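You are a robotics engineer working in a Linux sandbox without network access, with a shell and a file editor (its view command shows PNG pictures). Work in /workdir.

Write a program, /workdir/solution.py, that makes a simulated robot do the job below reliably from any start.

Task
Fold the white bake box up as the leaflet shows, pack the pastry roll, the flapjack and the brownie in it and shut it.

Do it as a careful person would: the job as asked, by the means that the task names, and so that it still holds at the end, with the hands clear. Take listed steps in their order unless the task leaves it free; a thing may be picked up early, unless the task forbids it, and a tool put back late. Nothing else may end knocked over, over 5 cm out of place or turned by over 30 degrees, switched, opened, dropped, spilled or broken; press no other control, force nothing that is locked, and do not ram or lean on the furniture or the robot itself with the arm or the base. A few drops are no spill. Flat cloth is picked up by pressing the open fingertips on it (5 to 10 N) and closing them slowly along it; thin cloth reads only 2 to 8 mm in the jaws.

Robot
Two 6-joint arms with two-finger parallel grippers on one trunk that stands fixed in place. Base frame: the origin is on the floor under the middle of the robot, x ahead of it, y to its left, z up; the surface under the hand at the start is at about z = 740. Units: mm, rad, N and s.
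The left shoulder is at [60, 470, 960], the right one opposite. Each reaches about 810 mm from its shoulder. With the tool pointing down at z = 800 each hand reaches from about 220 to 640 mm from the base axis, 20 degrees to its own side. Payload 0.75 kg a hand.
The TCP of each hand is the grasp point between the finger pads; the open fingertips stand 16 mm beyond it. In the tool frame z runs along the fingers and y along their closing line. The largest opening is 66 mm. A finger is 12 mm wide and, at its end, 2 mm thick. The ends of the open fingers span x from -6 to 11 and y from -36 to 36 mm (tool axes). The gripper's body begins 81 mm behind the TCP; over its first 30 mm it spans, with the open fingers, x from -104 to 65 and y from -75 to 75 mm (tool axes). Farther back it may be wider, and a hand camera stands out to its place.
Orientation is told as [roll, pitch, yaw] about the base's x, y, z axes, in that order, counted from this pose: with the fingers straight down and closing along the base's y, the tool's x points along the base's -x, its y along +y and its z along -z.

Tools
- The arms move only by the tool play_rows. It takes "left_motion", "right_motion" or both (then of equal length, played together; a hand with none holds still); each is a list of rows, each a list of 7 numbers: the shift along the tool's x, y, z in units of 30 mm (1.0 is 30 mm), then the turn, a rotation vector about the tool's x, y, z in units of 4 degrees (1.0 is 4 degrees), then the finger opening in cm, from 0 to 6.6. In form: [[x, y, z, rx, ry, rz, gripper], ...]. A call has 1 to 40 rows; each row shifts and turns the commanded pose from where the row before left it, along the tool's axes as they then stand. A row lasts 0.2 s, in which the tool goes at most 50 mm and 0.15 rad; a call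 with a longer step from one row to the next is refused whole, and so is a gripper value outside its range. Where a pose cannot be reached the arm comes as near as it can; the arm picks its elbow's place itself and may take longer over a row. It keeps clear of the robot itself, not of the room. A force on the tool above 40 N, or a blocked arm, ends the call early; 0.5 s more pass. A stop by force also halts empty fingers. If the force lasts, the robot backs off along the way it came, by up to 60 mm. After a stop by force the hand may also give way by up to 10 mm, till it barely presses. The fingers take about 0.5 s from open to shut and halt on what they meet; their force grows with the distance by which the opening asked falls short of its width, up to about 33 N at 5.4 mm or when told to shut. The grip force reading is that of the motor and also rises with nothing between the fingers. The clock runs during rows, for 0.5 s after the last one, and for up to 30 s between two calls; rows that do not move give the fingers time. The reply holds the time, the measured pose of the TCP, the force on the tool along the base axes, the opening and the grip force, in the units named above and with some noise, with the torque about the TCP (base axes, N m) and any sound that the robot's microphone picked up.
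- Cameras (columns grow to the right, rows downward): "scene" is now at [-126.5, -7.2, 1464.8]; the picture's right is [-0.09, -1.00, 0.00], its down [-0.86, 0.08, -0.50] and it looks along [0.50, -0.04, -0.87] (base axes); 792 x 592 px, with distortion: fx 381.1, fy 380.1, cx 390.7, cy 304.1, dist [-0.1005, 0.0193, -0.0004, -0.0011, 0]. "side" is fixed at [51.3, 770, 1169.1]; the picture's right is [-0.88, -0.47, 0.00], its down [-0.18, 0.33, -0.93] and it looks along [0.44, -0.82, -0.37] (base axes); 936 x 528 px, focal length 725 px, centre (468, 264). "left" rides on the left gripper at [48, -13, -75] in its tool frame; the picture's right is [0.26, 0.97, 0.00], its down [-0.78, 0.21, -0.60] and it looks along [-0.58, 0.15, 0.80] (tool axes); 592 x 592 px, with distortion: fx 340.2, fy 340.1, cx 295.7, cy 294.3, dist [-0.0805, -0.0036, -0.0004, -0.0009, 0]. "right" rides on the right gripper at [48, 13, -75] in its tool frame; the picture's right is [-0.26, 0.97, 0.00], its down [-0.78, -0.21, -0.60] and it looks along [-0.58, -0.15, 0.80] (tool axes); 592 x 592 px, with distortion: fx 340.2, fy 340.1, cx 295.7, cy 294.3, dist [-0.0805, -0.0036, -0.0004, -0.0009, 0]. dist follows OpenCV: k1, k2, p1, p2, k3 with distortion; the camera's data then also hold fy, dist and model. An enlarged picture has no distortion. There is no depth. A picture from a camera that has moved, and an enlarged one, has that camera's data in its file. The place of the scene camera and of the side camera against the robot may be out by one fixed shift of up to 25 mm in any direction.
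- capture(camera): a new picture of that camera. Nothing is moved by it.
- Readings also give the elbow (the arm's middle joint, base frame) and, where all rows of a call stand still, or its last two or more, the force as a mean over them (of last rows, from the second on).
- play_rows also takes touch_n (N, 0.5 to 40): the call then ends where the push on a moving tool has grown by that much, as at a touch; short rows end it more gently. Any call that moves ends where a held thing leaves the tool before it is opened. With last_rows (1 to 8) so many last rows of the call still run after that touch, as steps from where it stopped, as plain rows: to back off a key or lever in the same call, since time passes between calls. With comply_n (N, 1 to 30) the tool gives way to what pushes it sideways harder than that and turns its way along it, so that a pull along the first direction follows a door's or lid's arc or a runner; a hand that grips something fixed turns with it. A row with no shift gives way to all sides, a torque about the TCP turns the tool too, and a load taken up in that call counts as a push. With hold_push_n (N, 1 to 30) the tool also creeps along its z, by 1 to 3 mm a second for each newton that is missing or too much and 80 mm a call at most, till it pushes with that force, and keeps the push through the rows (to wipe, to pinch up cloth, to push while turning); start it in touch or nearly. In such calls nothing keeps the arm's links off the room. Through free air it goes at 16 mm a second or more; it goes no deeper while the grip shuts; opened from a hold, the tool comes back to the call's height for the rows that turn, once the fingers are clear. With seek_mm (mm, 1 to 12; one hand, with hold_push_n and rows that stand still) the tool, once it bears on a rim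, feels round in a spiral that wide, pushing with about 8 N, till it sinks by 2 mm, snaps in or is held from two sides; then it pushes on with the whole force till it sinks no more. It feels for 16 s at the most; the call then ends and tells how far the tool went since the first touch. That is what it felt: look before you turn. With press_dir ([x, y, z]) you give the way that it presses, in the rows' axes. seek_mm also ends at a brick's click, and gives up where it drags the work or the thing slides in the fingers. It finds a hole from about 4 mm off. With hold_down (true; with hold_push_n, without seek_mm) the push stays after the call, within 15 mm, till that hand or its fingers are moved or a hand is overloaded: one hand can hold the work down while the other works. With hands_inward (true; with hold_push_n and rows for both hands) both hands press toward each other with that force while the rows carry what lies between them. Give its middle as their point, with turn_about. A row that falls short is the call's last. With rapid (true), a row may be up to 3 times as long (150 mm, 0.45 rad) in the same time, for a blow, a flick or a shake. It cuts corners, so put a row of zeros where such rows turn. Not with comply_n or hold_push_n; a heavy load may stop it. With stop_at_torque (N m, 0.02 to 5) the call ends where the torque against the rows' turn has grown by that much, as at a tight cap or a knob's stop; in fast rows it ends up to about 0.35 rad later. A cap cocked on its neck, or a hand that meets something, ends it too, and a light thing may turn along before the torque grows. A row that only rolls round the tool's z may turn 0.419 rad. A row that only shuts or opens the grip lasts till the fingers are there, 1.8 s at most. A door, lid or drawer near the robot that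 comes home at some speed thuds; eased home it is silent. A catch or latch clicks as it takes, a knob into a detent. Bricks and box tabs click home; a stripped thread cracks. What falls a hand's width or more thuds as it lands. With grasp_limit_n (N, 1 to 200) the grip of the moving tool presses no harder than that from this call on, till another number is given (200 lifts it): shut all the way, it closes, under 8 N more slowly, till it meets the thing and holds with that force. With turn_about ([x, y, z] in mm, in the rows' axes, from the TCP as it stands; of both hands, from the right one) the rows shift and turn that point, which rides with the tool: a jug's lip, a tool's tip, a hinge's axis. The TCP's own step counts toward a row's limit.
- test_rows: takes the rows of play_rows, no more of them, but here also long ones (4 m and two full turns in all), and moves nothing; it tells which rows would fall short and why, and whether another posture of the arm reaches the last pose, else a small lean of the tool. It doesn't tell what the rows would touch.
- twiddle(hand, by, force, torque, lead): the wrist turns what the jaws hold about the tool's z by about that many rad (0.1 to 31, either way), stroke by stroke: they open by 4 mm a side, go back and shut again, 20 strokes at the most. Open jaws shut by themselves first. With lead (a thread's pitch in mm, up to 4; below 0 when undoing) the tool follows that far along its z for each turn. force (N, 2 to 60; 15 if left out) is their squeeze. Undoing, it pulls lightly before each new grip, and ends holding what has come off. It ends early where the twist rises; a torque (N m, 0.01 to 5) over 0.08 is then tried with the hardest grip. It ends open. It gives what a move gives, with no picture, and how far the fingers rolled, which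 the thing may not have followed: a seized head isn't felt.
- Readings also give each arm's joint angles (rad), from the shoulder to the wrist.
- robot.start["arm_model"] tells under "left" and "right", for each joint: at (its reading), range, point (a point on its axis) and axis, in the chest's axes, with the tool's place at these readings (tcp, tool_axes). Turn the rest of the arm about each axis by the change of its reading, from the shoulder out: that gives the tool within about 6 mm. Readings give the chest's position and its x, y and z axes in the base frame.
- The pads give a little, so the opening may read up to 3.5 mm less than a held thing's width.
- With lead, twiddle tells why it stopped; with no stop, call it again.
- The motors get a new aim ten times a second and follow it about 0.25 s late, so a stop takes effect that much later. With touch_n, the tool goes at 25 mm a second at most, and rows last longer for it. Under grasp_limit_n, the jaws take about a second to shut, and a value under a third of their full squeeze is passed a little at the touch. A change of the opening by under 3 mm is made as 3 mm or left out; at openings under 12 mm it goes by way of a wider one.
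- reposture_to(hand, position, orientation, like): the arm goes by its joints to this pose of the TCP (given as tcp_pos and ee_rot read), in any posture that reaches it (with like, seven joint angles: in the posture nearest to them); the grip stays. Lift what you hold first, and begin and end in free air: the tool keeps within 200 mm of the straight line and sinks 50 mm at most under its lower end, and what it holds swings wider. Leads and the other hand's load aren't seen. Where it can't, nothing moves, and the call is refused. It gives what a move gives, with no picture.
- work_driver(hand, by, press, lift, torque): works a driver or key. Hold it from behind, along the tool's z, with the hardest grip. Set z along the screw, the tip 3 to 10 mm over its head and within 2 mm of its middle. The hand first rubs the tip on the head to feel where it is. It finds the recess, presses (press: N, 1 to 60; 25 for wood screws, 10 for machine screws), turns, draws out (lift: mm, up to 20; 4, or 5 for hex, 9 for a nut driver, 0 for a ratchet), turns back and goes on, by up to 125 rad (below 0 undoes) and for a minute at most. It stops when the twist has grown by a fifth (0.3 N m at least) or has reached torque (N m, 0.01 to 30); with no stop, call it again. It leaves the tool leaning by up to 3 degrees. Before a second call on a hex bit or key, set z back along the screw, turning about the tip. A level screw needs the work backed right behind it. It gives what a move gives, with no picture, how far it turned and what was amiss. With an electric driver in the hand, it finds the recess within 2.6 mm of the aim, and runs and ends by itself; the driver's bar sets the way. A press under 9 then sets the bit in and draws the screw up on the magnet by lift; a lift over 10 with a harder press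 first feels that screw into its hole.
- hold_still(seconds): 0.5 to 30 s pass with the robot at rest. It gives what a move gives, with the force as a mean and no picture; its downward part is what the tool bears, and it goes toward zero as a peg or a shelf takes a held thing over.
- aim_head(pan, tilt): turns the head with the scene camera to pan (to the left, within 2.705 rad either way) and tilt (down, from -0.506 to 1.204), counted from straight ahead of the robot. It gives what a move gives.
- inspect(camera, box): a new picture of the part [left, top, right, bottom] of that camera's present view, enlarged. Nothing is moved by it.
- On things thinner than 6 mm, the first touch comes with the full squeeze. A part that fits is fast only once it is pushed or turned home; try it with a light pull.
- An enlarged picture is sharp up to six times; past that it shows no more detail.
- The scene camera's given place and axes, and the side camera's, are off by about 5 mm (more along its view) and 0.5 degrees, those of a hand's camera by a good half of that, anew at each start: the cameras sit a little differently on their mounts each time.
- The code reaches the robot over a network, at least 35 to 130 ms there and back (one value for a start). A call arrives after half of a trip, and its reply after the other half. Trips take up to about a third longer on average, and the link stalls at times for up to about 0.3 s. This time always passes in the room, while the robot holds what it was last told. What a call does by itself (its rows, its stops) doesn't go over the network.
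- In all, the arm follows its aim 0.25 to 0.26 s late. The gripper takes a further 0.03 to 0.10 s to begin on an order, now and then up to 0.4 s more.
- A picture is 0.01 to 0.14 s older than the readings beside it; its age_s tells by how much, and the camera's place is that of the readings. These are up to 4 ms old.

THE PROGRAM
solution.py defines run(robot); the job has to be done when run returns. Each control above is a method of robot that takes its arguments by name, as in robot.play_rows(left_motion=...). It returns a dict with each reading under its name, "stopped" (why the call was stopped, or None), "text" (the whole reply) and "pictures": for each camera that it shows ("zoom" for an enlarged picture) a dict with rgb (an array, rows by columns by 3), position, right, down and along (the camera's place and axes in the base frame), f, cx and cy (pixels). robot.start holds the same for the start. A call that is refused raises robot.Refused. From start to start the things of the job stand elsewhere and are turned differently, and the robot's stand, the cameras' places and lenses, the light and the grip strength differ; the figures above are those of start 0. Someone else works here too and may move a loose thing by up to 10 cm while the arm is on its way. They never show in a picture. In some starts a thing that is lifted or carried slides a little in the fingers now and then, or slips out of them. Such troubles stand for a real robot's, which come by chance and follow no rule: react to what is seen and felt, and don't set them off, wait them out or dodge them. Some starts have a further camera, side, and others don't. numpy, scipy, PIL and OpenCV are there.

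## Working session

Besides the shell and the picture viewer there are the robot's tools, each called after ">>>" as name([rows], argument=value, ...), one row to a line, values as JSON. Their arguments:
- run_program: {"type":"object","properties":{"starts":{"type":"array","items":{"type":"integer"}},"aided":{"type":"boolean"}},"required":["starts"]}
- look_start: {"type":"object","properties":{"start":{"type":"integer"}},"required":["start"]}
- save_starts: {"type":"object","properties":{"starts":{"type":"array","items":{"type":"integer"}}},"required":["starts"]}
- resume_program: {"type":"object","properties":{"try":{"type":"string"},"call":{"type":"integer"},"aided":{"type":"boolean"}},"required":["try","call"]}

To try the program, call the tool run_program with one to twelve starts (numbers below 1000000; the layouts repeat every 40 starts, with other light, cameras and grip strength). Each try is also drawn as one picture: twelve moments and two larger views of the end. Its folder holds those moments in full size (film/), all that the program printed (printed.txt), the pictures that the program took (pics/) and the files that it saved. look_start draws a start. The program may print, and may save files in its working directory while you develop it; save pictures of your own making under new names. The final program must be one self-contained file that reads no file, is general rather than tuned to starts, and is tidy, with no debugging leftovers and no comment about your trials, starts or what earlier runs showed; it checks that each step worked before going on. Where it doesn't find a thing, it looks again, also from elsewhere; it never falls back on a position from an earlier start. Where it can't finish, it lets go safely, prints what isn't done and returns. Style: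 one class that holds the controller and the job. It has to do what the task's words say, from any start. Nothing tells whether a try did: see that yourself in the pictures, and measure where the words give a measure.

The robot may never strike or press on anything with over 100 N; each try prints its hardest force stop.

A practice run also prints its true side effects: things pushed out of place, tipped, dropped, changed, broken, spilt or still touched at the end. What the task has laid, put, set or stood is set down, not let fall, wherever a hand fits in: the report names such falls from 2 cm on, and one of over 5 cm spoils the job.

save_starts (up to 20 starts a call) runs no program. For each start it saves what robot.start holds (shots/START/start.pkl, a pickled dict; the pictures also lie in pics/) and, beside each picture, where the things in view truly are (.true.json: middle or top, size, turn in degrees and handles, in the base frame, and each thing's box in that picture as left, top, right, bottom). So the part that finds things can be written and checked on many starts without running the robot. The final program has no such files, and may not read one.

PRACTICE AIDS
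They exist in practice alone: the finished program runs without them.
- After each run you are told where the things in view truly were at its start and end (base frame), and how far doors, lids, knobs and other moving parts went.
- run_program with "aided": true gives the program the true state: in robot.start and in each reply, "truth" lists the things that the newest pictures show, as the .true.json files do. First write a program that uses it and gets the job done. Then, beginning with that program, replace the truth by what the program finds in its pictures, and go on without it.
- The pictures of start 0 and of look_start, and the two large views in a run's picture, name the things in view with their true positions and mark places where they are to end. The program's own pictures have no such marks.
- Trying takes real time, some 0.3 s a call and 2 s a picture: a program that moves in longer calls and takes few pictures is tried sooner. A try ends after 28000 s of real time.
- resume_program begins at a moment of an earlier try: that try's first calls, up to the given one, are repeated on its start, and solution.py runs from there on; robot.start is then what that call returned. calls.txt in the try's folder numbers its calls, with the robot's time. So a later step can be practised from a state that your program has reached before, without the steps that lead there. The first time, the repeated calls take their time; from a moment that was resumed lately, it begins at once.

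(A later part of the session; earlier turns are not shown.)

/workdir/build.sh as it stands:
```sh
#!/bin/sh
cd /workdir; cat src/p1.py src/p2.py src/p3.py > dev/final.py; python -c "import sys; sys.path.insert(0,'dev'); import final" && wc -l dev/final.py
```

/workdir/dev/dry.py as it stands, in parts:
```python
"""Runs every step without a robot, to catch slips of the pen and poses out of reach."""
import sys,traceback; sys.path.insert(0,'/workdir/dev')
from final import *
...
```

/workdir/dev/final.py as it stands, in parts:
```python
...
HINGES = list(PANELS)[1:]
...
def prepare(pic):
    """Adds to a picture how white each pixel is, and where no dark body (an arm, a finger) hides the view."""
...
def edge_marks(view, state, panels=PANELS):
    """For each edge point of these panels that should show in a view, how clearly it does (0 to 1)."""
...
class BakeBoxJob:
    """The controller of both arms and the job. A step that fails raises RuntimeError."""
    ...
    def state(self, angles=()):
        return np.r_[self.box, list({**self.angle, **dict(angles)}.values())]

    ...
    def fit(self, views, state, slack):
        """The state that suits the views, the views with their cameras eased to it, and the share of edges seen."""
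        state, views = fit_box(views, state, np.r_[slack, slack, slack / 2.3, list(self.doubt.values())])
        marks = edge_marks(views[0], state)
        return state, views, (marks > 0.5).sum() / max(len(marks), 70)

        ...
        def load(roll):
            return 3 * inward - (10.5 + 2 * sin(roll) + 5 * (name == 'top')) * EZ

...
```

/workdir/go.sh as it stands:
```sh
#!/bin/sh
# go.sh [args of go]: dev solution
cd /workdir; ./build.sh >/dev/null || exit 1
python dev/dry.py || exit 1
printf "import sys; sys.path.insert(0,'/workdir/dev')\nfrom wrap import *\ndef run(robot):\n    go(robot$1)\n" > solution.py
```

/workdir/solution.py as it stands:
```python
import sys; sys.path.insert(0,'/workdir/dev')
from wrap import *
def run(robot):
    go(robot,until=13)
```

```bash
cd /workdir; cat > /tmp/ch.py <<'E'
import sys; sys.path.insert(0,'/workdir/dev')
from final import *
import pickle,glob,time
r=type('R',(),{'Refused':RuntimeError})(); r.start=pickle.load(open(sorted(glob.glob('shots/*/start.pkl'))[0],'rb'))
G=[dict(front=90, top=80, inner=100)] + [dict(front=front, top=top, inner=inner) for front in (50, 60, 70) for top, inner in ((20, 0), (40, 5), (55, 15), (58, 50), (46, 65), (25, 70))]
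for s,c in((41,467),(41,530),(41,657),(47,448),(50,487),(50,539),(50,589),(51,482),(51,545),(52,455),(46,438),(49,452),(46,507)):
    d=pickle.load(open(f'runs/080_start{s}/look{c}.pkl','rb')); j=BakeBoxJob(r)
    pic,cam,png=d['views'][0]; pic=dict(pic); pic['rgb']=cv2.imdecode(png,1); view=(prepare(pic),cam)
    j.box=d['after'][:3]; j.angle=dict(zip(HINGES,d['after'][3:])); j.doubt=dict(d['doubt']); j.doubt.update(dict.fromkeys(G[0],3.))
    t=time.time(); fits=[j.fit([view],j.state(g),8) for g in G]; sc=[(edge_marks(f[1][0],f[0])-.5).sum() for f in fits]
    o=np.argsort(sc)[::-1][:3]
    print(s,c,'true',d['true'][3:6].round(),[(fits[k][0][3:6].round().astype(int).tolist(),int(sc[k])) for k in o],round(time.time()-t,1))
E
python /tmp/ch.py
```

```text
41 467 true [nan nan nan] [([52, 46, 65], 124), ([51, 59, 51], 124), ([60, 25, 70], 113)] 1.5
41 530 true [nan nan nan] [([49, 59, 51], 149), ([51, 46, 65], 139), ([54, 26, 70], 116)] 1.5
41 657 true [nan nan nan] [([52, 47, 65], 133), ([51, 59, 51], 133), ([59, 25, 70], 114)] 1.5
47 448 true [nan nan nan] [([89, 80, 100], 119), ([63, 41, 6], 99), ([71, 40, 5], 99)] 1.5
50 487 true [nan nan nan] [([51, 41, 6], 154), ([61, 20, 0], 134), ([51, 55, 15], 124)] 1.4
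50 539 true [nan nan nan] [([89, 80, 100], 118), ([63, 41, 6], 100), ([70, 40, 5], 95)] 1.5
50 589 true [nan nan nan] [([90, 80, 100], 119), ([50, 40, 5], 92), ([50, 20, 0], 82)] 1.5
51 482 true [nan nan nan] [([50, 46, 65], 134), ([49, 59, 51], 124), ([59, 25, 70], 122)] 1.4
51 545 true [nan nan nan] [([53, 57, 50], 139), ([51, 46, 65], 130), ([54, 45, 64], 127)] 1.4
52 455 true [nan nan nan] [([54, 58, 50], 142), ([51, 46, 65], 125), ([50, 59, 51], 121)] 1.4
46 438 true [nan nan nan] [([49, 20, 0], 142), ([49, 40, 5], 116), ([69, 20, 0], 110)] 1.4
49 452 true [nan nan nan] [([50, 20, 0], 134), ([50, 40, 5], 114), ([69, 19, -1], 107)] 1.4
46 507 true [nan nan nan] [([89, 80, 100], 115), ([63, 41, 6], 99), ([70, 40, 5], 98)] 1.5
```

```bash
cd /workdir; ./go.sh ""; cp dev/final.py dev/final_081.py
```

```text
dry (388, -37, 4) 636 calls
dry (444, -196, -156) 665 calls
```

>>> run_program(starts=[41,45,46,49,50,51,52,54,55,56,57,58], aided=true)

```text
start 41: the program ran to its end; ended at 2025 s after 864 calls; force stops 1, the hardest at 41 N; side effects: none; picture: runs/081_start41/film.png
truly, at the start (base frame, mm): white bake box middle [410.0, -187.0, 741.0], turned -177.0 degrees; pastry roll middle [395.0, 247.0, 758.0], turned 52.0 degrees; white bake box inside top [410.0, -189.0, 743.0], turned -177.0 degrees; flapjack middle [451.0, 197.0, 755.0], turned 43.0 degrees; brownie middle [509.0, 145.0, 756.0], turned 56.0 degrees; baking sheet middle [451.0, 197.0, 744.0], turned 48.0 degrees; white bake box right front ear middle [288.0, -94.0, 741.0], turned to -0.0 degrees (shut 90.0, open 0.0); white bake box right side middle [293.0, -194.0, 741.0], turned to 0.0 degrees (shut 90.0, open 0.0); white bake box inner wall middle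 [401.0, -30.0, 741.0], turned to -0.0 degrees (shut 90.0, open 0.0); white bake box front wall middle [404.0, -87.0, 741.0], turned to -0.0 degrees (shut 90.0, open 0.0); white bake box wall top middle [403.0, -59.0, 741.0], turned to -0.0 degrees (shut 90.0, open 0.0); white bake box right back ear middle [299.0, -293.0, 741.0], turned to 0.0 degrees (shut 90.0, open 0.0); white bake box back wall middle [416.0, -287.0, 741.0], turned to -0.0 degrees (shut 90.0, open 0.0); white bake box left front ear middle [521.0, -80.0, 741.0], turned to -0.0 degrees (shut 90.0, open 0.0); white bake box left side middle [527.0, -180.0, 741.0], turned to 0.0 degrees (shut 90.0, open 0.0); white bake box left back ear middle [533.0, -279.0, 741.0], turned to 0.0 degrees (shut 90.0, open 0.0)
truly, at the end (base frame, mm): white bake box middle [359.0, -135.0, 741.0], turned -160.0 degrees; pastry roll middle [303.0, -156.0, 757.0], turned -67.0 degrees; white bake box inside top [359.0, -137.0, 743.0], turned -160.0 degrees; flapjack middle [413.0, -124.0, 754.0], turned -73.0 degrees; brownie middle [361.0, -141.0, 755.0], turned 20.0 degrees; orange t-shirt middle [534.0, 504.0, 775.0], its own corners (two of the hem, then the upper outer ends) [[594.0, 528.0, 741.0], [543.0, 481.0, 741.0], [428.0, 515.0, 741.0], [510.0, 543.0, 741.0]], the middle of its top edge [518.0, 525.0, 817.0], 17% lying open; lens cloth middle [487.0, -826.0, 756.0], its own corners [[459.0, -752.0, 741.0], [467.0, -833.0, 741.0], [551.0, -942.0, 741.0], [429.0, -852.0, 741.0]], 24% lying open; white bake box right back ear middle [323.0, -224.0, 767.0], turned to 89.5 degrees (shut 90.0, open 0.0); baking sheet middle [451.0, 197.0, 744.0], turned 48.0 degrees; white bake box back wall middle [384.0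, -206.0, 767.0], turned to 88.2 degrees (shut 90.0, open 0.0); white bake box right lid wing middle [280.0, -168.0, 775.0], turned to 95.2 degrees (shut 90.0, open 0.0); white bake box right side middle [272.0, -167.0, 767.0], turned to 89.1 degrees (shut 90.0, open 0.0)
truly, parts that move: white bake box right front ear turns from 90 (shut) to 0 (open) degrees: -0 at the start, -8.7 to 142.9 on the way, 89.6 at the end; white bake box right side turns from 90 (shut) to 0 (open) degrees: 0 at the start, 0 to 140.4 on the way, 89.1 at the end; white bake box inner wall turns from 90 (shut) to 0 (open) degrees: -0 at the start, -0 to 121.3 on the way, 93.4 at the end; white bake box front wall turns from 90 (shut) to 0 (open) degrees: -0 at the start, -0.8 to 94.3 on the way, 89.4 at the end; white bake box wall top turns from 90 (shut) to 0 (open) degrees: -0 at the start, -0.4 to 87.4 on the way, 85.7 at the end; white bake box right back ear turns from 90 (shut) to 0 (open) degrees: 0 at the start, -9 to 152 on the way, 89.5 at the end; white bake box back wall turns from 90 (shut) to 0 (open) degrees: -0 at the start, -1.2 to 90.5 on the way, 88.2 at the end; white bake box left front ear turns from 90 (shut) to 0 (open) degrees: -0 at the start, -5.7 to 140.9 on the way, 89.6 at the end
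[451] pressing no harder, as stopped in row 1 (right hand): the force on the tool passed its limit at 41 N (the readings are from after the stop); the commanded pose is now the measured one
ended at step 19 call 864 time 2021.0

start 45: the program ran to its end; ended at 2565 s after 1113 calls; force stops 2, the hardest at 40 N; side effects: none; picture: runs/081_start45/film.png
truly, at the start (base frame, mm): white bake box middle [401.0, -108.0, 741.0], turned 160.0 degrees; pastry roll middle [442.0, 200.0, 758.0], turned -71.0 degrees; white bake box inside top [401.0, -110.0, 743.0], turned 160.0 degrees; flapjack middle [369.0, 180.0, 755.0], turned -80.0 degrees; brownie middle [294.0, 160.0, 756.0], turned -67.0 degrees; baking sheet middle [369.0, 180.0, 744.0], turned -75.0 degrees; white bake box right side middle [292.0, -68.0, 741.0], turned to 0.0 degrees (shut 90.0, open 0.0); white bake box right front ear middle [326.0, 26.0, 741.0], turned to -0.0 degrees (shut 90.0, open 0.0); white bake box right back ear middle [257.0, -161.0, 741.0], turned to 0.0 degrees (shut 90.0, open 0.0); white bake box inner wall middle [456.0, 39.0, 741.0], turned to -0.0 degrees (shut 90.0, open 0.0); white bake box wall top middle [446.0, 12.0, 741.0], turned to -0.0 degrees (shut 90.0, open 0.0); white bake box front wall middle [436.0, -15.0, 741.0], turned to -0.0 degrees (shut 90.0, open 0.0); white bake box back wall middle [367.0, -202.0, 741.0], turned to -0.0 degrees (shut 90.0, open 0.0); white bake box right lid wing middle [233.0, -256.0, 741.0], turned to 0.0 degrees (shut 90.0, open 0.0); white bake box lid middle [334.0, -291.0, 741.0], turned to 0.0 degrees (shut 90.0, open 0.0); white bake box left side middle [511.0, -149.0, 741.0], turned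 to 0.0 degrees (shut 90.0, open 0.0)
truly, at the end (base frame, mm): white bake box middle [353.0, -134.0, 741.0], turned -160.0 degrees; pastry roll middle [298.0, -156.0, 757.0], turned -69.0 degrees; white bake box inside top [353.0, -135.0, 743.0], turned -160.0 degrees; flapjack middle [404.0, -118.0, 754.0], turned -69.0 degrees; brownie middle [351.0, -136.0, 755.0], turned -70.0 degrees; orange t-shirt middle [534.0, 504.0, 775.0], its own corners (two of the hem, then the upper outer ends) [[594.0, 528.0, 741.0], [543.0, 481.0, 741.0], [428.0, 515.0, 741.0], [510.0, 543.0, 741.0]], the middle of its top edge [518.0, 525.0, 817.0], 17% lying open; lens cloth middle [487.0, -826.0, 756.0], its own corners [[459.0, -752.0, 741.0], [467.0, -833.0, 741.0], [551.0, -942.0, 741.0], [429.0, -852.0, 741.0]], 24% lying open; white bake box right back ear middle [318.0, -222.0, 767.0], turned to 89.5 degrees (shut 90.0, open 0.0); baking sheet middle [369.0, 180.0, 744.0], turned -75.0 degrees; white bake box back wall middle [378.0, -204.0, 767.0], turned to 87.6 degrees (shut 90.0, open 0.0); white bake box right lid wing middle [272.0, -167.0, 772.0], turned to 88.6 degrees (shut 90.0, open 0.0); white bake box right side middle [267.0, -165.0, 767.0], turned to 89.4 degrees (shut 90.0, open 0.0)
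truly, parts that move: white bake box right side turns from 90 (shut) to 0 (open) degrees: 0 at the start, 0 to 139.5 on the way, 89.4 at the end; white bake box right front ear turns from 90 (shut) to 0 (open) degrees: -0 at the start, -6.7 to 144.8 on the way, 89.6 at the end; white bake box right back ear turns from 90 (shut) to 0 (open) degrees: 0 at the start, -6.9 to 151.9 on the way, 89.5 at the end; white bake box inner wall turns from 90 (shut) to 0 (open) degrees: -0 at the start, -0 to 122.3 on the way, 94.2 at the end; white bake box wall top turns from 90 (shut) to 0 (open) degrees: -0 at the start, -0.5 to 88.6 on the way, 85 at the end; white bake box front wall turns from 90 (shut) to 0 (open) degrees: -0 at the start, -1.8 to 98.8 on the way, 89.5 at the end; white bake box back wall turns from 90 (shut) to 0 (open) degrees: -0 at the start, -0.9 to 90.5 on the way, 87.6 at the end; white bake box right lid wing turns from 90 (shut) to 0 (open) degrees: 0 at the start, 0 to 154.8 on the way, 88.6 at the end
[458] trying again, as the finger is caught on top of the wall
[517] trying again, as the finger is caught on top of the wall
[583] pressing no harder, as stopped in row 1 (right hand): the force on the tool passed its limit at 40 N (the readings are from after the stop); the commanded pose is now the measured one
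[608] pressing no harder, as stopped in row 1 (right hand): the force on the tool passed its limit at 40 N (the readings are from after the stop); the commanded pose is now the measured one
ended at step 19 call 1113 time 2564.7

start 46: the program ran to its end; ended at 2227 s after 966 calls; force stops 1, the hardest at 40 N; side effects: none; picture: runs/081_start46/film.png
truly, at the start (base frame, mm): white bake box middle [416.0, -116.0, 741.0], turned -164.0 degrees; pastry roll middle [324.0, 270.0, 758.0], turned 80.0 degrees; white bake box inside top [416.0, -118.0, 743.0], turned -164.0 degrees; flapjack middle [396.0, 252.0, 755.0], turned 71.0 degrees; brownie middle [472.0, 234.0, 756.0], turned 84.0 degrees; white bake box right front ear middle [276.0, -51.0, 741.0], turned to -0.0 degrees (shut 90.0, open 0.0); white bake box right side middle [303.0, -147.0, 741.0], turned to 0.0 degrees (shut 90.0, open 0.0); baking sheet middle [396.0, 252.0, 744.0], turned 76.0 degrees; white bake box front wall middle [389.0, -20.0, 741.0], turned to -0.0 degrees (shut 90.0, open 0.0); white bake box wall top middle [381.0, 8.0, 741.0], turned to -0.0 degrees (shut 90.0, open 0.0); white bake box right back ear middle [330.0, -243.0, 741.0], turned to 0.0 degrees (shut 90.0, open 0.0); white bake box inner wall middle [374.0, 35.0, 741.0], turned to -0.0 degrees (shut 90.0, open 0.0); white bake box back wall middle [443.0, -212.0, 741.0], turned to -0.0 degrees (shut 90.0, open 0.0); white bake box left front ear middle [502.0, 12.0, 741.0], turned to -0.0 degrees (shut 90.0, open 0.0); white bake box left side middle [529.0, -85.0, 741.0], turned to 0.0 degrees (shut 90.0, open 0.0); white bake box right lid wing middle [367.0, -335.0, 741.0],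 turned to 0.0 degrees (shut 90.0, open 0.0)
truly, at the end (base frame, mm): white bake box middle [370.0, -140.0, 741.0], turned -162.0 degrees; pastry roll middle [312.0, -160.0, 757.0], turned 112.0 degrees; white bake box inside top [371.0, -142.0, 743.0], turned -162.0 degrees; flapjack middle [422.0, -126.0, 754.0], turned 105.0 degrees; brownie middle [372.0, -151.0, 755.0], turned 18.0 degrees; orange t-shirt middle [534.0, 604.0, 775.0], its own corners (two of the hem, then the upper outer ends) [[594.0, 628.0, 741.0], [543.0, 581.0, 741.0], [428.0, 615.0, 741.0], [510.0, 643.0, 741.0]], the middle of its top edge [518.0, 625.0, 817.0], 17% lying open; lens cloth middle [487.0, -726.0, 756.0], its own corners [[459.0, -652.0, 741.0], [467.0, -733.0, 741.0], [551.0, -842.0, 741.0], [429.0, -752.0, 741.0]], 24% lying open; baking sheet middle [396.0, 252.0, 744.0], turned 76.0 degrees; white bake box right back ear middle [333.0, -227.0, 767.0], turned to 89.6 degrees (shut 90.0, open 0.0); white bake box back wall middle [394.0, -211.0, 767.0], turned to 87.6 degrees (shut 90.0, open 0.0); white bake box right lid wing middle [290.0, -172.0, 771.0], turned to 90.8 degrees (shut 90.0, open 0.0); white bake box right side middle [283.0, -169.0, 767.0], turned to 89.5 degrees (shut 90.0, open 0.0); white bake box left back ear middle [453.0, -188.0, 767.0], turned to 89.6 degrees (shut 90.0, open 0.0)
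truly, parts that move: white bake box right front ear turns from 90 (shut) to 0 (open) degrees: -0 at the start, -6.4 to 137.3 on the way, 89.6 at the end; white bake box right side turns from 90 (shut) to 0 (open) degrees: 0 at the start, 0 to 139 on the way, 89.5 at the end; white bake box front wall turns from 90 (shut) to 0 (open) degrees: -0 at the start, -1.8 to 94.8 on the way, 89.5 at the end; white bake box wall top turns from 90 (shut) to 0 (open) degrees: -0 at the start, -0.5 to 88.1 on the way, 85.6 at the end; white bake box right back ear turns from 90 (shut) to 0 (open) degrees: 0 at the start, -6.6 to 152.4 on the way, 89.6 at the end; white bake box inner wall turns from 90 (shut) to 0 (open) degrees: -0 at the start, -0 to 123 on the way, 93.5 at the end; white bake box back wall turns from 90 (shut) to 0 (open) degrees: -0 at the start, -1 to 90.5 on the way, 87.6 at the end; white bake box left front ear turns from 90 (shut) to 0 (open) degrees: -0 at the start, -9.8 to 136.8 on the way, 89.6 at the end
[454] trying again, as the finger is caught on top of the wall
[516] pressing no harder, as stopped in row 1 (right hand): the force on the tool passed its limit at 40 N (the readings are from after the stop); the commanded pose is now the measured one
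ended at step 19 call 966 time 2226.6

start 49: the program ran to its end; ended at 2173 s after 948 calls; force stops 0; side effects: none; picture: runs/081_start49/film.png
truly, at the start (base frame, mm): white bake box middle [421.0, -256.0, 741.0], turned 157.0 degrees; pastry roll middle [423.0, 109.0, 758.0], turned 164.0 degrees; white bake box inside top [420.0, -258.0, 743.0], turned 157.0 degrees; flapjack middle [448.0, 180.0, 755.0], turned 155.0 degrees; brownie middle [475.0, 253.0, 756.0], turned 168.0 degrees; white bake box front wall middle [460.0, -165.0, 741.0], turned to -0.0 degrees (shut 90.0, open 0.0); white bake box right side middle [313.0, -210.0, 741.0], turned to 0.0 degrees (shut 90.0, open 0.0); white bake box back wall middle [381.0, -348.0, 741.0], turned to -0.0 degrees (shut 90.0, open 0.0); baking sheet middle [448.0, 180.0, 744.0], turned 160.0 degrees; white bake box wall top middle [472.0, -138.0, 741.0], turned to -0.0 degrees (shut 90.0, open 0.0); white bake box left side middle [529.0, -303.0, 741.0], turned to 0.0 degrees (shut 90.0, open 0.0); white bake box right front ear middle [353.0, -118.0, 741.0], turned to -0.0 degrees (shut 90.0, open 0.0); white bake box right back ear middle [274.0, -301.0, 741.0], turned to 0.0 degrees (shut 90.0, open 0.0); white bake box inner wall middle [483.0, -112.0, 741.0], turned to -0.0 degrees (shut 90.0, open 0.0); white bake box left front ear middle [568.0, -211.0, 741.0], turned to -0.0 degrees (shut 90.0, open 0.0); white bake box left back ear middle [489.0, -394.0, 741.0], turned to 0.0 degrees (shut 90.0, open 0.0)
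truly, at the end (base frame, mm): white bake box middle [358.0, -144.0, 741.0], turned -163.0 degrees; pastry roll middle [304.0, -170.0, 757.0], turned 115.0 degrees; white bake box inside top [359.0, -145.0, 743.0], turned -163.0 degrees; flapjack middle [410.0, -135.0, 754.0], turned 102.0 degrees; brownie middle [362.0, -152.0, 755.0], turned 107.0 degrees; orange t-shirt middle [534.0, 454.0, 775.0], its own corners (two of the hem, then the upper outer ends) [[594.0, 478.0, 741.0], [543.0, 431.0, 741.0], [428.0, 465.0, 741.0], [510.0, 493.0, 741.0]], the middle of its top edge [518.0, 475.0, 817.0], 17% lying open; white bake box right back ear middle [319.0, -230.0, 767.0], turned to 89.4 degrees (shut 90.0, open 0.0); baking sheet middle [448.0, 180.0, 744.0], turned 160.0 degrees; white bake box back wall middle [381.0, -216.0, 767.0], turned to 87.5 degrees (shut 90.0, open 0.0); lens cloth middle [487.0, -876.0, 756.0], its own corners [[459.0, -802.0, 741.0], [467.0, -883.0, 741.0], [551.0, -992.0, 741.0], [429.0, -902.0, 741.0]], 24% lying open; white bake box right lid wing middle [276.0, -174.0, 772.0], turned to 87.9 degrees (shut 90.0, open 0.0); white bake box right side middle [271.0, -171.0, 767.0], turned to 89.4 degrees (shut 90.0, open 0.0); white bake box left back ear middle [440.0, -193.0, 767.0], turned to 89.4 degrees (shut 90.0, open 0.0)
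truly, parts that move: white bake box front wall turns from 90 (shut) to 0 (open) degrees: -0 at the start, -2.3 to 94.6 on the way, 89.4 at the end; white bake box right side turns from 90 (shut) to 0 (open) degrees: 0 at the start, 0 to 140.3 on the way, 89.4 at the end; white bake box back wall turns from 90 (shut) to 0 (open) degrees: -0 at the start, -0.9 to 90.5 on the way, 87.5 at the end; white bake box wall top turns from 90 (shut) to 0 (open) degrees: -0 at the start, -0.4 to 97.1 on the way, 88.6 at the end; white bake box left side turns from 90 (shut) to 0 (open) degrees: 0 at the start, 0 to 141 on the way, 89.4 at the end; white bake box right front ear turns from 90 (shut) to 0 (open) degrees: -0 at the start, -8.3 to 140.2 on the way, 89.6 at the end; white bake box right back ear turns from 90 (shut) to 0 (open) degrees: 0 at the start, -8.6 to 152.1 on the way, 89.4 at the end; white bake box inner wall turns from 90 (shut) to 0 (open) degrees: -0 at the start, -0 to 109 on the way, 90.6 at the end
ended at step 19 call 948 time 2173.1

start 50: the program ran to its end; ended at 2055 s after 891 calls; force stops 1, the hardest at 40 N; side effects: none; picture: runs/081_start50/film.png
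truly, at the start (base frame, mm): white bake box middle [397.0, -114.0, 741.0], turned 154.0 degrees; pastry roll middle [502.0, 290.0, 758.0], turned 21.0 degrees; white bake box inside top [396.0, -116.0, 743.0], turned 154.0 degrees; flapjack middle [524.0, 218.0, 755.0], turned 12.0 degrees; brownie middle [547.0, 143.0, 756.0], turned 25.0 degrees; white bake box right side middle [292.0, -62.0, 741.0], turned to 0.0 degrees (shut 90.0, open 0.0); white bake box right back ear middle [248.0, -151.0, 741.0], turned to 0.0 degrees (shut 90.0, open 0.0); white bake box back wall middle [353.0, -204.0, 741.0], turned to -0.0 degrees (shut 90.0, open 0.0); white bake box front wall middle [441.0, -25.0, 741.0], turned to -0.0 degrees (shut 90.0, open 0.0); white bake box right front ear middle [337.0, 27.0, 741.0], turned to -0.0 degrees (shut 90.0, open 0.0); white bake box right lid wing middle [214.0, -244.0, 741.0], turned to 0.0 degrees (shut 90.0, open 0.0); white bake box lid middle [311.0, -288.0, 741.0], turned to 0.0 degrees (shut 90.0, open 0.0); white bake box wall top middle [454.0, 1.0, 741.0], turned to -0.0 degrees (shut 90.0, open 0.0); white bake box left side middle [502.0, -166.0, 741.0], turned to 0.0 degrees (shut 90.0, open 0.0); white bake box left back ear middle [458.0, -255.0, 741.0], turned to 0.0 degrees (shut 90.0, open 0.0); white bake box inner wall middle [467.0, 26.0, 741.0], turned to -0.0 degrees (shut 90.0, open 0.0)
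truly, at the end (base frame, mm): white bake box middle [356.0, -137.0, 741.0], turned -161.0 degrees; pastry roll middle [301.0, -157.0, 757.0], turned -68.0 degrees; white bake box inside top [357.0, -139.0, 743.0], turned -161.0 degrees; flapjack middle [410.0, -124.0, 754.0], turned -74.0 degrees; brownie middle [359.0, -143.0, 755.0], turned 19.0 degrees; orange t-shirt middle [534.0, 504.0, 775.0], its own corners (two of the hem, then the upper outer ends) [[594.0, 528.0, 741.0], [543.0, 481.0, 741.0], [428.0, 515.0, 741.0], [510.0, 543.0, 741.0]], the middle of its top edge [518.0, 525.0, 817.0], 17% lying open; lens cloth middle [487.0, -826.0, 756.0], its own corners [[459.0, -752.0, 741.0], [467.0, -833.0, 741.0], [551.0, -942.0, 741.0], [429.0, -852.0, 741.0]], 24% lying open; white bake box right back ear middle [319.0, -225.0, 767.0], turned to 89.4 degrees (shut 90.0, open 0.0); baking sheet middle [524.0, 218.0, 744.0], turned 17.0 degrees; white bake box back wall middle [381.0, -208.0, 767.0], turned to 87.3 degrees (shut 90.0, open 0.0); white bake box right lid wing middle [277.0, -168.0, 777.0], turned to 94.8 degrees (shut 90.0, open 0.0); white bake box right side middle [269.0, -167.0, 767.0], turned to 89.0 degrees (shut 90.0, open 0.0)
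truly, parts that move: white bake box right side turns from 90 (shut) to 0 (open) degrees: 0 at the start, 0 to 139.6 on the way, 89 at the end; white bake box right back ear turns from 90 (shut) to 0 (open) degrees: 0 at the start, -7.2 to 151.9 on the way, 89.4 at the end; white bake box back wall turns from 90 (shut) to 0 (open) degrees: -0 at the start, -1 to 90.5 on the way, 87.3 at the end; white bake box front wall turns from 90 (shut) to 0 (open) degrees: -0 at the start, -1.8 to 93.9 on the way, 89.4 at the end; white bake box right front ear turns from 90 (shut) to 0 (open) degrees: -0 at the start, -7 to 140.3 on the way, 89.6 at the end; white bake box right lid wing turns from 90 (shut) to 0 (open) degrees: 0 at the start, 0 to 160.9 on the way, 94.8 at the end; white bake box lid turns from 90 (shut) to 0 (open) degrees: 0 at the start, -0.3 to 89.8 on the way, 89.8 at the end; white bake box wall top turns from 90 (shut) to 0 (open) degrees: -0 at the start, -0.4 to 89.4 on the way, 85.5 at the end
[477] pressing no harder, as stopped in row 1 (right hand): the force on the tool passed its limit at 40 N (the readings are from after the stop); the commanded pose is now the measured one
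ended at step 19 call 891 time 2051.7

start 51: the program ran to its end; ended at 2113 s after 908 calls; force stops 2, the hardest at 40 N; side effects: none; picture: runs/081_start51/film.png
truly, at the start (base frame, mm): white bake box middle [404.0, -85.0, 741.0], turned 178.0 degrees; pastry roll middle [397.0, 326.0, 758.0], turned 32.0 degrees; white bake box inside top [404.0, -87.0, 743.0], turned 178.0 degrees; flapjack middle [433.0, 260.0, 755.0], turned 23.0 degrees; brownie middle [470.0, 192.0, 756.0], turned 36.0 degrees; baking sheet middle [433.0, 260.0, 744.0], turned 28.0 degrees; white bake box right side middle [287.0, -81.0, 741.0], turned to 0.0 degrees (shut 90.0, open 0.0); white bake box right front ear middle [290.0, 19.0, 741.0], turned to -0.0 degrees (shut 90.0, open 0.0); orange t-shirt middle [534.0, 554.0, 775.0], its own corners (two of the hem, then the upper outer ends) [[594.0, 578.0, 741.0], [543.0, 531.0, 741.0], [428.0, 565.0, 741.0], [510.0, 593.0, 741.0]], the middle of its top edge [518.0, 575.0, 817.0], 17% lying open; white bake box right back ear middle [283.0, -181.0, 741.0], turned to 0.0 degrees (shut 90.0, open 0.0); white bake box front wall middle [407.0, 14.0, 741.0], turned to -0.0 degrees (shut 90.0, open 0.0); white bake box wall top middle [408.0, 43.0, 741.0], turned to -0.0 degrees (shut 90.0, open 0.0); white bake box back wall middle [400.0, -185.0, 741.0], turned to -0.0 degrees (shut 90.0, open 0.0); white bake box inner wall middle [409.0, 72.0, 741.0], turned to -0.0 degrees (shut 90.0, open 0.0); white bake box right lid wing middle [291.0, -279.0, 741.0], turned to 0.0 degrees (shut 90.0, open 0.0); white bake box left side middle [521.0, -89.0, 741.0], turned to 0.0 degrees (shut 90.0, open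 0.0)
truly, at the end (base frame, mm): white bake box middle [368.0, -133.0, 741.0], turned -161.0 degrees; pastry roll middle [311.0, -155.0, 757.0], turned -66.0 degrees; white bake box inside top [369.0, -134.0, 743.0], turned -161.0 degrees; flapjack middle [424.0, -124.0, 754.0], turned -78.0 degrees; brownie middle [371.0, -139.0, 755.0], turned 19.0 degrees; orange t-shirt middle [534.0, 554.0, 775.0], its own corners (two of the hem, then the upper outer ends) [[594.0, 578.0, 741.0], [543.0, 531.0, 741.0], [428.0, 565.0, 741.0], [510.0, 593.0, 741.0]], the middle of its top edge [518.0, 575.0, 817.0], 17% lying open; baking sheet middle [433.0, 260.0, 744.0], turned 28.0 degrees; lens cloth middle [487.0, -776.0, 756.0], its own corners [[459.0, -702.0, 741.0], [467.0, -783.0, 741.0], [551.0, -892.0, 741.0], [429.0, -802.0, 741.0]], 24% lying open; white bake box right back ear middle [331.0, -220.0, 767.0], turned to 89.4 degrees (shut 90.0, open 0.0); white bake box back wall middle [392.0, -204.0, 767.0], turned to 87.5 degrees (shut 90.0, open 0.0); white bake box right lid wing middle [287.0, -164.0, 774.0], turned to 89.3 degrees (shut 90.0, open 0.0); white bake box right side middle [281.0, -162.0, 767.0], turned to 89.2 degrees (shut 90.0, open 0.0)
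truly, parts that move: white bake box right side turns from 90 (shut) to 0 (open) degrees: 0 at the start, 0 to 141.7 on the way, 89.2 at the end; white bake box right front ear turns from 90 (shut) to 0 (open) degrees: -0 at the start, -11.5 to 141.7 on the way, 89.6 at the end; white bake box right back ear turns from 90 (shut) to 0 (open) degrees: 0 at the start, -11.7 to 152.1 on the way, 89.4 at the end; white bake box front wall turns from 90 (shut) to 0 (open) degrees: -0 at the start, -1.5 to 94 on the way, 89.4 at the end; white bake box wall top turns from 90 (shut) to 0 (open) degrees: -0 at the start, -0.4 to 89.3 on the way, 85.4 at the end; white bake box back wall turns from 90 (shut) to 0 (open) degrees: -0 at the start, -0.8 to 90.5 on the way, 87.5 at the end; white bake box inner wall turns from 90 (shut) to 0 (open) degrees: -0 at the start, -0 to 121.9 on the way, 93.8 at the end; white bake box right lid wing turns from 90 (shut) to 0 (open) degrees: 0 at the start, 0 to 159.5 on the way, 89.3 at the end
[463] pressing no harder, as stopped in row 1 (right hand): the force on the tool passed its limit at 40 N (the readings are from after the stop); the commanded pose is now the measured one
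[490] pressing no harder, as stopped in row 1 (right hand): the force on the tool passed its limit at 40 N (the readings are from after the stop); the commanded pose is now the measured one
ended at step 19 call 908 time 2109.2

start 52: the program ran to its end; ended at 2181 s after 906 calls; force stops 2, the hardest at 40 N; side effects: none; picture: runs/081_start52/film.png
truly, at the start (base frame, mm): white bake box middle [448.0, -120.0, 741.0], turned -158.0 degrees; pastry roll middle [469.0, 172.0, 758.0], turned -98.0 degrees; white bake box inside top [449.0, -122.0, 743.0], turned -158.0 degrees; flapjack middle [396.0, 188.0, 755.0], turned -107.0 degrees; brownie middle [320.0, 205.0, 756.0], turned -94.0 degrees; white bake box right side middle [340.0, -164.0, 741.0], turned to 0.0 degrees (shut 90.0, open 0.0); white bake box right front ear middle [302.0, -72.0, 741.0], turned to -0.0 degrees (shut 90.0, open 0.0); baking sheet middle [396.0, 188.0, 744.0], turned -102.0 degrees; white bake box front wall middle [411.0, -28.0, 741.0], turned to -0.0 degrees (shut 90.0, open 0.0); white bake box right back ear middle [378.0, -256.0, 741.0], turned to 0.0 degrees (shut 90.0, open 0.0); white bake box wall top middle [400.0, -1.0, 741.0], turned to -0.0 degrees (shut 90.0, open 0.0); white bake box inner wall middle [389.0, 25.0, 741.0], turned to -0.0 degrees (shut 90.0, open 0.0); white bake box back wall middle [486.0, -213.0, 741.0], turned to -0.0 degrees (shut 90.0, open 0.0); white bake box left front ear middle [519.0, 17.0, 741.0], turned to -0.0 degrees (shut 90.0, open 0.0); white bake box left side middle [557.0, -76.0, 741.0], turned to 0.0 degrees (shut 90.0, open 0.0); white bake box right lid wing middle [425.0, -343.0, 741.0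], turned to 0.0 degrees (shut 90.0, open 0.0)
truly, at the end (base frame, mm): white bake box middle [360.0, -139.0, 741.0], turned -161.0 degrees; pastry roll middle [304.0, -161.0, 757.0], turned -63.0 degrees; white bake box inside top [361.0, -140.0, 743.0], turned -161.0 degrees; flapjack middle [415.0, -126.0, 754.0], turned -77.0 degrees; brownie middle [361.0, -143.0, 755.0], turned -161.0 degrees; orange t-shirt middle [584.0, 504.0, 775.0], its own corners (two of the hem, then the upper outer ends) [[644.0, 528.0, 741.0], [593.0, 481.0, 741.0], [478.0, 515.0, 741.0], [560.0, 543.0, 741.0]], the middle of its top edge [568.0, 525.0, 817.0], 17% lying open; white bake box right back ear middle [324.0, -226.0, 767.0], turned to 89.4 degrees (shut 90.0, open 0.0); baking sheet middle [396.0, 188.0, 744.0], turned -102.0 degrees; white bake box back wall middle [385.0, -209.0, 767.0], turned to 87.9 degrees (shut 90.0, open 0.0); lens cloth middle [537.0, -826.0, 756.0], its own corners [[509.0, -752.0, 741.0], [517.0, -833.0, 741.0], [601.0, -942.0, 741.0], [479.0, -852.0, 741.0]], 24% lying open; white bake box right lid wing middle [278.0, -171.0, 775.0], turned to 87.8 degrees (shut 90.0, open 0.0); white bake box right side middle [273.0, -169.0, 767.0], turned to 89.1 degrees (shut 90.0, open 0.0)
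truly, parts that move: white bake box right side turns from 90 (shut) to 0 (open) degrees: 0 at the start, 0 to 140.7 on the way, 89.1 at the end; white bake box right front ear turns from 90 (shut) to 0 (open) degrees: -0 at the start, -9.2 to 141.1 on the way, 89.6 at the end; white bake box front wall turns from 90 (shut) to 0 (open) degrees: -0 at the start, -1.6 to 94.5 on the way, 89.4 at the end; white bake box right back ear turns from 90 (shut) to 0 (open) degrees: 0 at the start, -9.5 to 152.7 on the way, 89.4 at the end; white bake box wall top turns from 90 (shut) to 0 (open) degrees: -0 at the start, -0.5 to 89.5 on the way, 86.9 at the end; white bake box inner wall turns from 90 (shut) to 0 (open) degrees: -0 at the start, -0 to 123.6 on the way, 92.3 at the end; white bake box back wall turns from 90 (shut) to 0 (open) degrees: -0 at the start, -0.9 to 90.5 on the way, 87.9 at the end; white bake box left front ear turns from 90 (shut) to 0 (open) degrees: -0 at the start, -12.3 to 138.1 on the way, 89.6 at the end
[445] pressing no harder, as stopped in row 1 (right hand): the force on the tool passed its limit at 40 N (the readings are from after the stop); the commanded pose is now the measured one
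[459] pressing no harder, as stopped in row 1 (right hand): the force on the tool passed its limit at 40 N (the readings are from after the stop); the commanded pose is now the measured one
ended at step 19 call 906 time 2177.2

start 54: the program ran to its end; ended at 2337 s after 1041 calls; force stops 2, the hardest at 40 N; side effects: none; picture: runs/081_start54/film.png
truly, at the start (base frame, mm): white bake box middle [412.0, -156.0, 741.0], turned 167.0 degrees; pastry roll middle [448.0, 158.0, 758.0], turned -147.0 degrees; white bake box inside top [412.0, -158.0, 743.0], turned 167.0 degrees; flapjack middle [412.0, 224.0, 755.0], turned -156.0 degrees; brownie middle [374.0, 292.0, 756.0], turned -143.0 degrees; baking sheet middle [412.0, 224.0, 744.0], turned -151.0 degrees; white bake box right side middle [298.0, -130.0, 741.0], turned to 0.0 degrees (shut 90.0, open 0.0); white bake box right back ear middle [276.0, -227.0, 741.0], turned to 0.0 degrees (shut 90.0, open 0.0); white bake box inner wall middle [447.0, -3.0, 741.0], turned to -0.0 degrees (shut 90.0, open 0.0); white bake box right front ear middle [320.0, -32.0, 741.0], turned to -0.0 degrees (shut 90.0, open 0.0); white bake box back wall middle [390.0, -253.0, 741.0], turned to -0.0 degrees (shut 90.0, open 0.0); white bake box front wall middle [434.0, -59.0, 741.0], turned to -0.0 degrees (shut 90.0, open 0.0); white bake box wall top middle [441.0, -30.0, 741.0], turned to -0.0 degrees (shut 90.0, open 0.0); white bake box right lid wing middle [265.0, -325.0, 741.0], turned to 0.0 degrees (shut 90.0, open 0.0); white bake box left side middle [526.0, -182.0, 741.0], turned to 0.0 degrees (shut 90.0, open 0.0); white bake box lid middle [369.0, -345.0, 741.0],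 turned to 0.0 degrees (shut 90.0, open 0.0)
truly, at the end (base frame, mm): white bake box middle [373.0, -150.0, 741.0], turned -163.0 degrees; pastry roll middle [320.0, -178.0, 757.0], turned 113.0 degrees; white bake box inside top [373.0, -151.0, 743.0], turned -163.0 degrees; flapjack middle [428.0, -143.0, 754.0], turned 104.0 degrees; brownie middle [375.0, -159.0, 755.0], turned -163.0 degrees; orange t-shirt middle [534.0, 554.0, 775.0], its own corners (two of the hem, then the upper outer ends) [[594.0, 578.0, 741.0], [543.0, 531.0, 741.0], [428.0, 565.0, 741.0], [510.0, 593.0, 741.0]], the middle of its top edge [518.0, 575.0, 817.0], 17% lying open; lens cloth middle [487.0, -776.0, 756.0], its own corners [[459.0, -702.0, 741.0], [467.0, -783.0, 741.0], [551.0, -892.0, 741.0], [429.0, -802.0, 741.0]], 24% lying open; baking sheet middle [412.0, 224.0, 744.0], turned -151.0 degrees; white bake box right back ear middle [333.0, -236.0, 767.0], turned to 89.4 degrees (shut 90.0, open 0.0); white bake box back wall middle [395.0, -222.0, 767.0], turned to 87.4 degrees (shut 90.0, open 0.0); white bake box right lid wing middle [290.0, -179.0, 776.0], turned to 89.2 degrees (shut 90.0, open 0.0); white bake box right side middle [285.0, -177.0, 767.0], turned to 89.0 degrees (shut 90.0, open 0.0); white bake box left back ear middle [454.0, -199.0, 767.0], turned to 89.4 degrees (shut 90.0, open 0.0); white bake box lid middle [375.0, -157.0, 795.0], turned to 90.3 degrees (shut 90.0, open 0.0)
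truly, parts that move: white bake box right side turns from 90 (shut) to 0 (open) degrees: 0 at the start, 0 to 139.5 on the way, 89 at the end; white bake box right back ear turns from 90 (shut) to 0 (open) degrees: 0 at the start, -6.9 to 152.7 on the way, 89.4 at the end; white bake box inner wall turns from 90 (shut) to 0 (open) degrees: -0 at the start, -0 to 123.3 on the way, 94.1 at the end; white bake box right front ear turns from 90 (shut) to 0 (open) degrees: -0 at the start, -6.7 to 141.8 on the way, 89.6 at the end; white bake box back wall turns from 90 (shut) to 0 (open) degrees: -0 at the start, -0.9 to 90.5 on the way, 87.4 at the end; white bake box front wall turns from 90 (shut) to 0 (open) degrees: -0 at the start, -2.7 to 94 on the way, 89.4 at the end; white bake box wall top turns from 90 (shut) to 0 (open) degrees: -0 at the start, -0.4 to 88 on the way, 85 at the end; white bake box right lid wing turns from 90 (shut) to 0 (open) degrees: 0 at the start, 0 to 150.2 on the way, 89.2 at the end
[490] pressing no harder, as stopped in row 1 (right hand): the force on the tool passed its limit at 40 N (the readings are from after the stop); the commanded pose is now the measured one
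[988] trying again, as stopped in row 11 (left hand): the force on the tool passed its limit at 40 N (the readings are from after the stop); the commanded pose is now the measured one
ended at step 19 call 1041 time 2333.5

start 55: the program ran to its end; ended at 2114 s after 922 calls; force stops 0; side effects: none; picture: runs/081_start55/film.png
truly, at the start (base frame, mm): white bake box middle [395.0, -103.0, 741.0], turned 175.0 degrees; pastry roll middle [490.0, 331.0, 758.0], turned 2.0 degrees; white bake box inside top [395.0, -105.0, 743.0], turned 175.0 degrees; flapjack middle [487.0, 256.0, 755.0], turned -7.0 degrees; brownie middle [484.0, 178.0, 756.0], turned 6.0 degrees; white bake box back wall middle [385.0, -202.0, 741.0], turned to -0.0 degrees (shut 90.0, open 0.0); white bake box left side middle [511.0, -114.0, 741.0], turned to 0.0 degrees (shut 90.0, open 0.0); white bake box front wall middle [404.0, -4.0, 741.0], turned to -0.0 degrees (shut 90.0, open 0.0); white bake box right side middle [278.0, -92.0, 741.0], turned to 0.0 degrees (shut 90.0, open 0.0); white bake box left back ear middle [502.0, -213.0, 741.0], turned to 0.0 degrees (shut 90.0, open 0.0); white bake box right back ear middle [269.0, -191.0, 741.0], turned to 0.0 degrees (shut 90.0, open 0.0); white bake box wall top middle [407.0, 25.0, 741.0], turned to -0.0 degrees (shut 90.0, open 0.0); white bake box left front ear middle [521.0, -14.0, 741.0], turned to -0.0 degrees (shut 90.0, open 0.0); white bake box right front ear middle [288.0, 8.0, 741.0], turned to -0.0 degrees (shut 90.0, open 0.0); white bake box lid middle [377.0, -296.0, 741.0], turned to 0.0 degrees (shut 90.0, open 0.0); white bake box inner wall middle [409.0, 53.0, 741.0], turned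 to -0.0 degrees (shut 90.0, open 0.0)
truly, at the end (base frame, mm): white bake box middle [360.0, -137.0, 741.0], turned -161.0 degrees; pastry roll middle [305.0, -162.0, 757.0], turned -67.0 degrees; white bake box inside top [360.0, -139.0, 743.0], turned -161.0 degrees; flapjack middle [414.0, -128.0, 754.0], turned -74.0 degrees; brownie middle [363.0, -143.0, 755.0], turned 19.0 degrees; orange t-shirt middle [534.0, 554.0, 775.0], its own corners (two of the hem, then the upper outer ends) [[593.0, 579.0, 741.0], [543.0, 531.0, 741.0], [428.0, 565.0, 741.0], [509.0, 593.0, 741.0]], the middle of its top edge [518.0, 575.0, 817.0], 17% lying open; lens cloth middle [487.0, -776.0, 756.0], its own corners [[459.0, -701.0, 741.0], [468.0, -782.0, 741.0], [552.0, -892.0, 741.0], [429.0, -802.0, 741.0]], 24% lying open; baking sheet middle [487.0, 256.0, 744.0], turned -2.0 degrees; white bake box right back ear middle [323.0, -225.0, 767.0], turned to 89.4 degrees (shut 90.0, open 0.0); white bake box back wall middle [384.0, -208.0, 767.0], turned to 87.4 degrees (shut 90.0, open 0.0); white bake box right lid wing middle [279.0, -169.0, 776.0], turned to 91.4 degrees (shut 90.0, open 0.0); white bake box right side middle [273.0, -167.0, 767.0], turned to 89.1 degrees (shut 90.0, open 0.0); white bake box left back ear middle [443.0, -184.0, 767.0], turned to 89.4 degrees (shut 90.0, open 0.0)
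truly, parts that move: white bake box back wall turns from 90 (shut) to 0 (open) degrees: -0 at the start, -1 to 90.5 on the way, 87.4 at the end; white bake box left side turns from 90 (shut) to 0 (open) degrees: 0 at the start, 0 to 136.1 on the way, 89.1 at the end; white bake box front wall turns from 90 (shut) to 0 (open) degrees: -0 at the start, -1.4 to 95.1 on the way, 89.4 at the end; white bake box right side turns from 90 (shut) to 0 (open) degrees: 0 at the start, 0 to 140.3 on the way, 89.1 at the end; white bake box left back ear turns from 90 (shut) to 0 (open) degrees: 0 at the start, -3.2 to 152.1 on the way, 89.4 at the end; white bake box right back ear turns from 90 (shut) to 0 (open) degrees: 0 at the start, -8.7 to 152.6 on the way, 89.4 at the end; white bake box wall top turns from 90 (shut) to 0 (open) degrees: -0 at the start, -0.5 to 91.7 on the way, 88.5 at the end; white bake box left front ear turns from 90 (shut) to 0 (open) degrees: -0 at the start, -3.2 to 139.3 on the way, 89.6 at the end
ended at step 19 call 922 time 2110.4

start 56: the program ran to its end; ended at 2066 s after 883 calls; force stops 1, the hardest at 40 N; side effects: none; picture: runs/081_start56/film.png
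truly, at the start (base frame, mm): white bake box middle [400.0, -53.0, 741.0], turned -178.0 degrees; pastry roll middle [580.0, 286.0, 758.0], turned -76.0 degrees; white bake box inside top [400.0, -55.0, 743.0], turned -178.0 degrees; flapjack middle [506.0, 273.0, 755.0], turned -85.0 degrees; brownie middle [429.0, 260.0, 756.0], turned -72.0 degrees; white bake box right side middle [283.0, -56.0, 741.0], turned to 0.0 degrees (shut 90.0, open 0.0); white bake box right front ear middle [280.0, 43.0, 741.0], turned to -0.0 degrees (shut 90.0, open 0.0); white bake box inner wall middle [396.0, 104.0, 741.0], turned to -0.0 degrees (shut 90.0, open 0.0); white bake box right back ear middle [286.0, -156.0, 741.0], turned to 0.0 degrees (shut 90.0, open 0.0); baking sheet middle [506.0, 273.0, 744.0], turned -80.0 degrees; white bake box wall top middle [396.0, 75.0, 741.0], turned to -0.0 degrees (shut 90.0, open 0.0); white bake box front wall middle [397.0, 47.0, 741.0], turned to -0.0 degrees (shut 90.0, open 0.0); white bake box back wall middle [403.0, -153.0, 741.0], turned to -0.0 degrees (shut 90.0, open 0.0); white bake box right lid wing middle [299.0, -253.0, 741.0], turned to 0.0 degrees (shut 90.0, open 0.0); white bake box left side middle [517.0, -50.0, 741.0], turned to 0.0 degrees (shut 90.0, open 0.0); white bake box lid middle [405.0, -247.0, 741.0], turned to 0.0 degrees (shut 90.0, open 0.0)
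truly, at the end (base frame, mm): white bake box middle [357.0, -135.0, 741.0], turned -162.0 degrees; pastry roll middle [301.0, -158.0, 757.0], turned -66.0 degrees; white bake box inside top [357.0, -136.0, 743.0], turned -162.0 degrees; flapjack middle [410.0, -124.0, 754.0], turned -78.0 degrees; brownie middle [357.0, -143.0, 755.0], turned -72.0 degrees; orange t-shirt middle [534.0, 604.0, 775.0], its own corners (two of the hem, then the upper outer ends) [[594.0, 628.0, 741.0], [543.0, 581.0, 741.0], [428.0, 615.0, 741.0], [510.0, 643.0, 741.0]], the middle of its top edge [518.0, 625.0, 817.0], 17% lying open; lens cloth middle [487.0, -726.0, 756.0], its own corners [[459.0, -652.0, 741.0], [467.0, -733.0, 741.0], [551.0, -842.0, 741.0], [429.0, -752.0, 741.0]], 24% lying open; baking sheet middle [506.0, 273.0, 744.0], turned -80.0 degrees; white bake box right back ear middle [318.0, -222.0, 767.0], turned to 89.4 degrees (shut 90.0, open 0.0); white bake box back wall middle [380.0, -206.0, 767.0], turned to 87.3 degrees (shut 90.0, open 0.0); white bake box right lid wing middle [275.0, -165.0, 777.0], turned to 89.2 degrees (shut 90.0, open 0.0); white bake box right side middle [269.0, -163.0, 767.0], turned to 89.0 degrees (shut 90.0, open 0.0); white bake box left back ear middle [439.0, -183.0, 767.0], turned to 89.4 degrees (shut 90.0, open 0.0)
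truly, parts that move: white bake box right side turns from 90 (shut) to 0 (open) degrees: 0 at the start, 0 to 141.2 on the way, 89 at the end; white bake box right front ear turns from 90 (shut) to 0 (open) degrees: -0 at the start, -10.5 to 142.4 on the way, 89.6 at the end; white bake box inner wall turns from 90 (shut) to 0 (open) degrees: -0 at the start, -0 to 123 on the way, 93.8 at the end; white bake box right back ear turns from 90 (shut) to 0 (open) degrees: 0 at the start, -10.7 to 152 on the way, 89.4 at the end; white bake box wall top turns from 90 (shut) to 0 (open) degrees: -0 at the start, -0.5 to 88.9 on the way, 85.4 at the end; white bake box front wall turns from 90 (shut) to 0 (open) degrees: -0 at the start, -2.3 to 94.6 on the way, 89.4 at the end; white bake box back wall turns from 90 (shut) to 0 (open) degrees: -0 at the start, -0.8 to 90.5 on the way, 87.3 at the end; white bake box right lid wing turns from 90 (shut) to 0 (open) degrees: 0 at the start, 0 to 156.6 on the way, 89.2 at the end
[459] pressing no harder, as stopped in row 1 (right hand): the force on the tool passed its limit at 40 N (the readings are from after the stop); the commanded pose is now the measured one
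ended at step 19 call 883 time 2062.0

start 57: the program ran to its end; ended at 2133 s after 908 calls; force stops 0; side effects: none; picture: runs/081_start57/film.png
truly, at the start (base frame, mm): white bake box middle [505.0, -278.0, 741.0], turned -167.0 degrees; pastry roll middle [438.0, 204.0, 758.0], turned -5.0 degrees; white bake box inside top [506.0, -280.0, 743.0], turned -167.0 degrees; flapjack middle [426.0, 130.0, 755.0], turned -14.0 degrees; brownie middle [413.0, 53.0, 756.0], turned -1.0 degrees; white bake box back wall middle [527.0, -376.0, 741.0], turned to -0.0 degrees (shut 90.0, open 0.0); white bake box right back ear middle [413.0, -401.0, 741.0], turned to 0.0 degrees (shut 90.0, open 0.0); white bake box right side middle [391.0, -304.0, 741.0], turned to 0.0 degrees (shut 90.0, open 0.0); white bake box lid middle [548.0, -468.0, 741.0], turned to 0.0 degrees (shut 90.0, open 0.0); white bake box right lid wing middle [445.0, -494.0, 741.0], turned to 0.0 degrees (shut 90.0, open 0.0); baking sheet middle [426.0, 130.0, 744.0], turned -9.0 degrees; white bake box left back ear middle [641.0, -349.0, 741.0], turned to 0.0 degrees (shut 90.0, open 0.0); white bake box front wall middle [483.0, -181.0, 741.0], turned to -0.0 degrees (shut 90.0, open 0.0); white bake box left side middle [619.0, -252.0, 741.0], turned to 0.0 degrees (shut 90.0, open 0.0); white bake box right front ear middle [369.0, -207.0, 741.0], turned to -0.0 degrees (shut 90.0, open 0.0); white bake box left lid wing middle [653.0, -447.0, 741.0], turned to 0.0 degrees (shut 90.0, open 0.0)
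truly, at the end (base frame, mm): white bake box middle [369.0, -133.0, 741.0], turned -161.0 degrees; pastry roll middle [313.0, -158.0, 757.0], turned -65.0 degrees; white bake box inside top [370.0, -135.0, 743.0], turned -161.0 degrees; flapjack middle [423.0, -124.0, 754.0], turned -75.0 degrees; brownie middle [369.0, -139.0, 755.0], turned 19.0 degrees; orange t-shirt middle [634.0, 404.0, 775.0], its own corners (two of the hem, then the upper outer ends) [[694.0, 428.0, 741.0], [643.0, 381.0, 741.0], [528.0, 415.0, 741.0], [610.0, 443.0, 741.0]], the middle of its top edge [618.0, 425.0, 817.0], 17% lying open; white bake box right back ear middle [333.0, -221.0, 767.0], turned to 89.4 degrees (shut 90.0, open 0.0); white bake box back wall middle [394.0, -204.0, 767.0], turned to 87.5 degrees (shut 90.0, open 0.0); white bake box right lid wing middle [288.0, -166.0, 772.0], turned to 87.9 degrees (shut 90.0, open 0.0); white bake box right side middle [282.0, -163.0, 767.0], turned to 89.4 degrees (shut 90.0, open 0.0); white bake box left back ear middle [452.0, -179.0, 767.0], turned to 89.4 degrees (shut 90.0, open 0.0); baking sheet middle [426.0, 130.0, 744.0], turned -9.0 degrees
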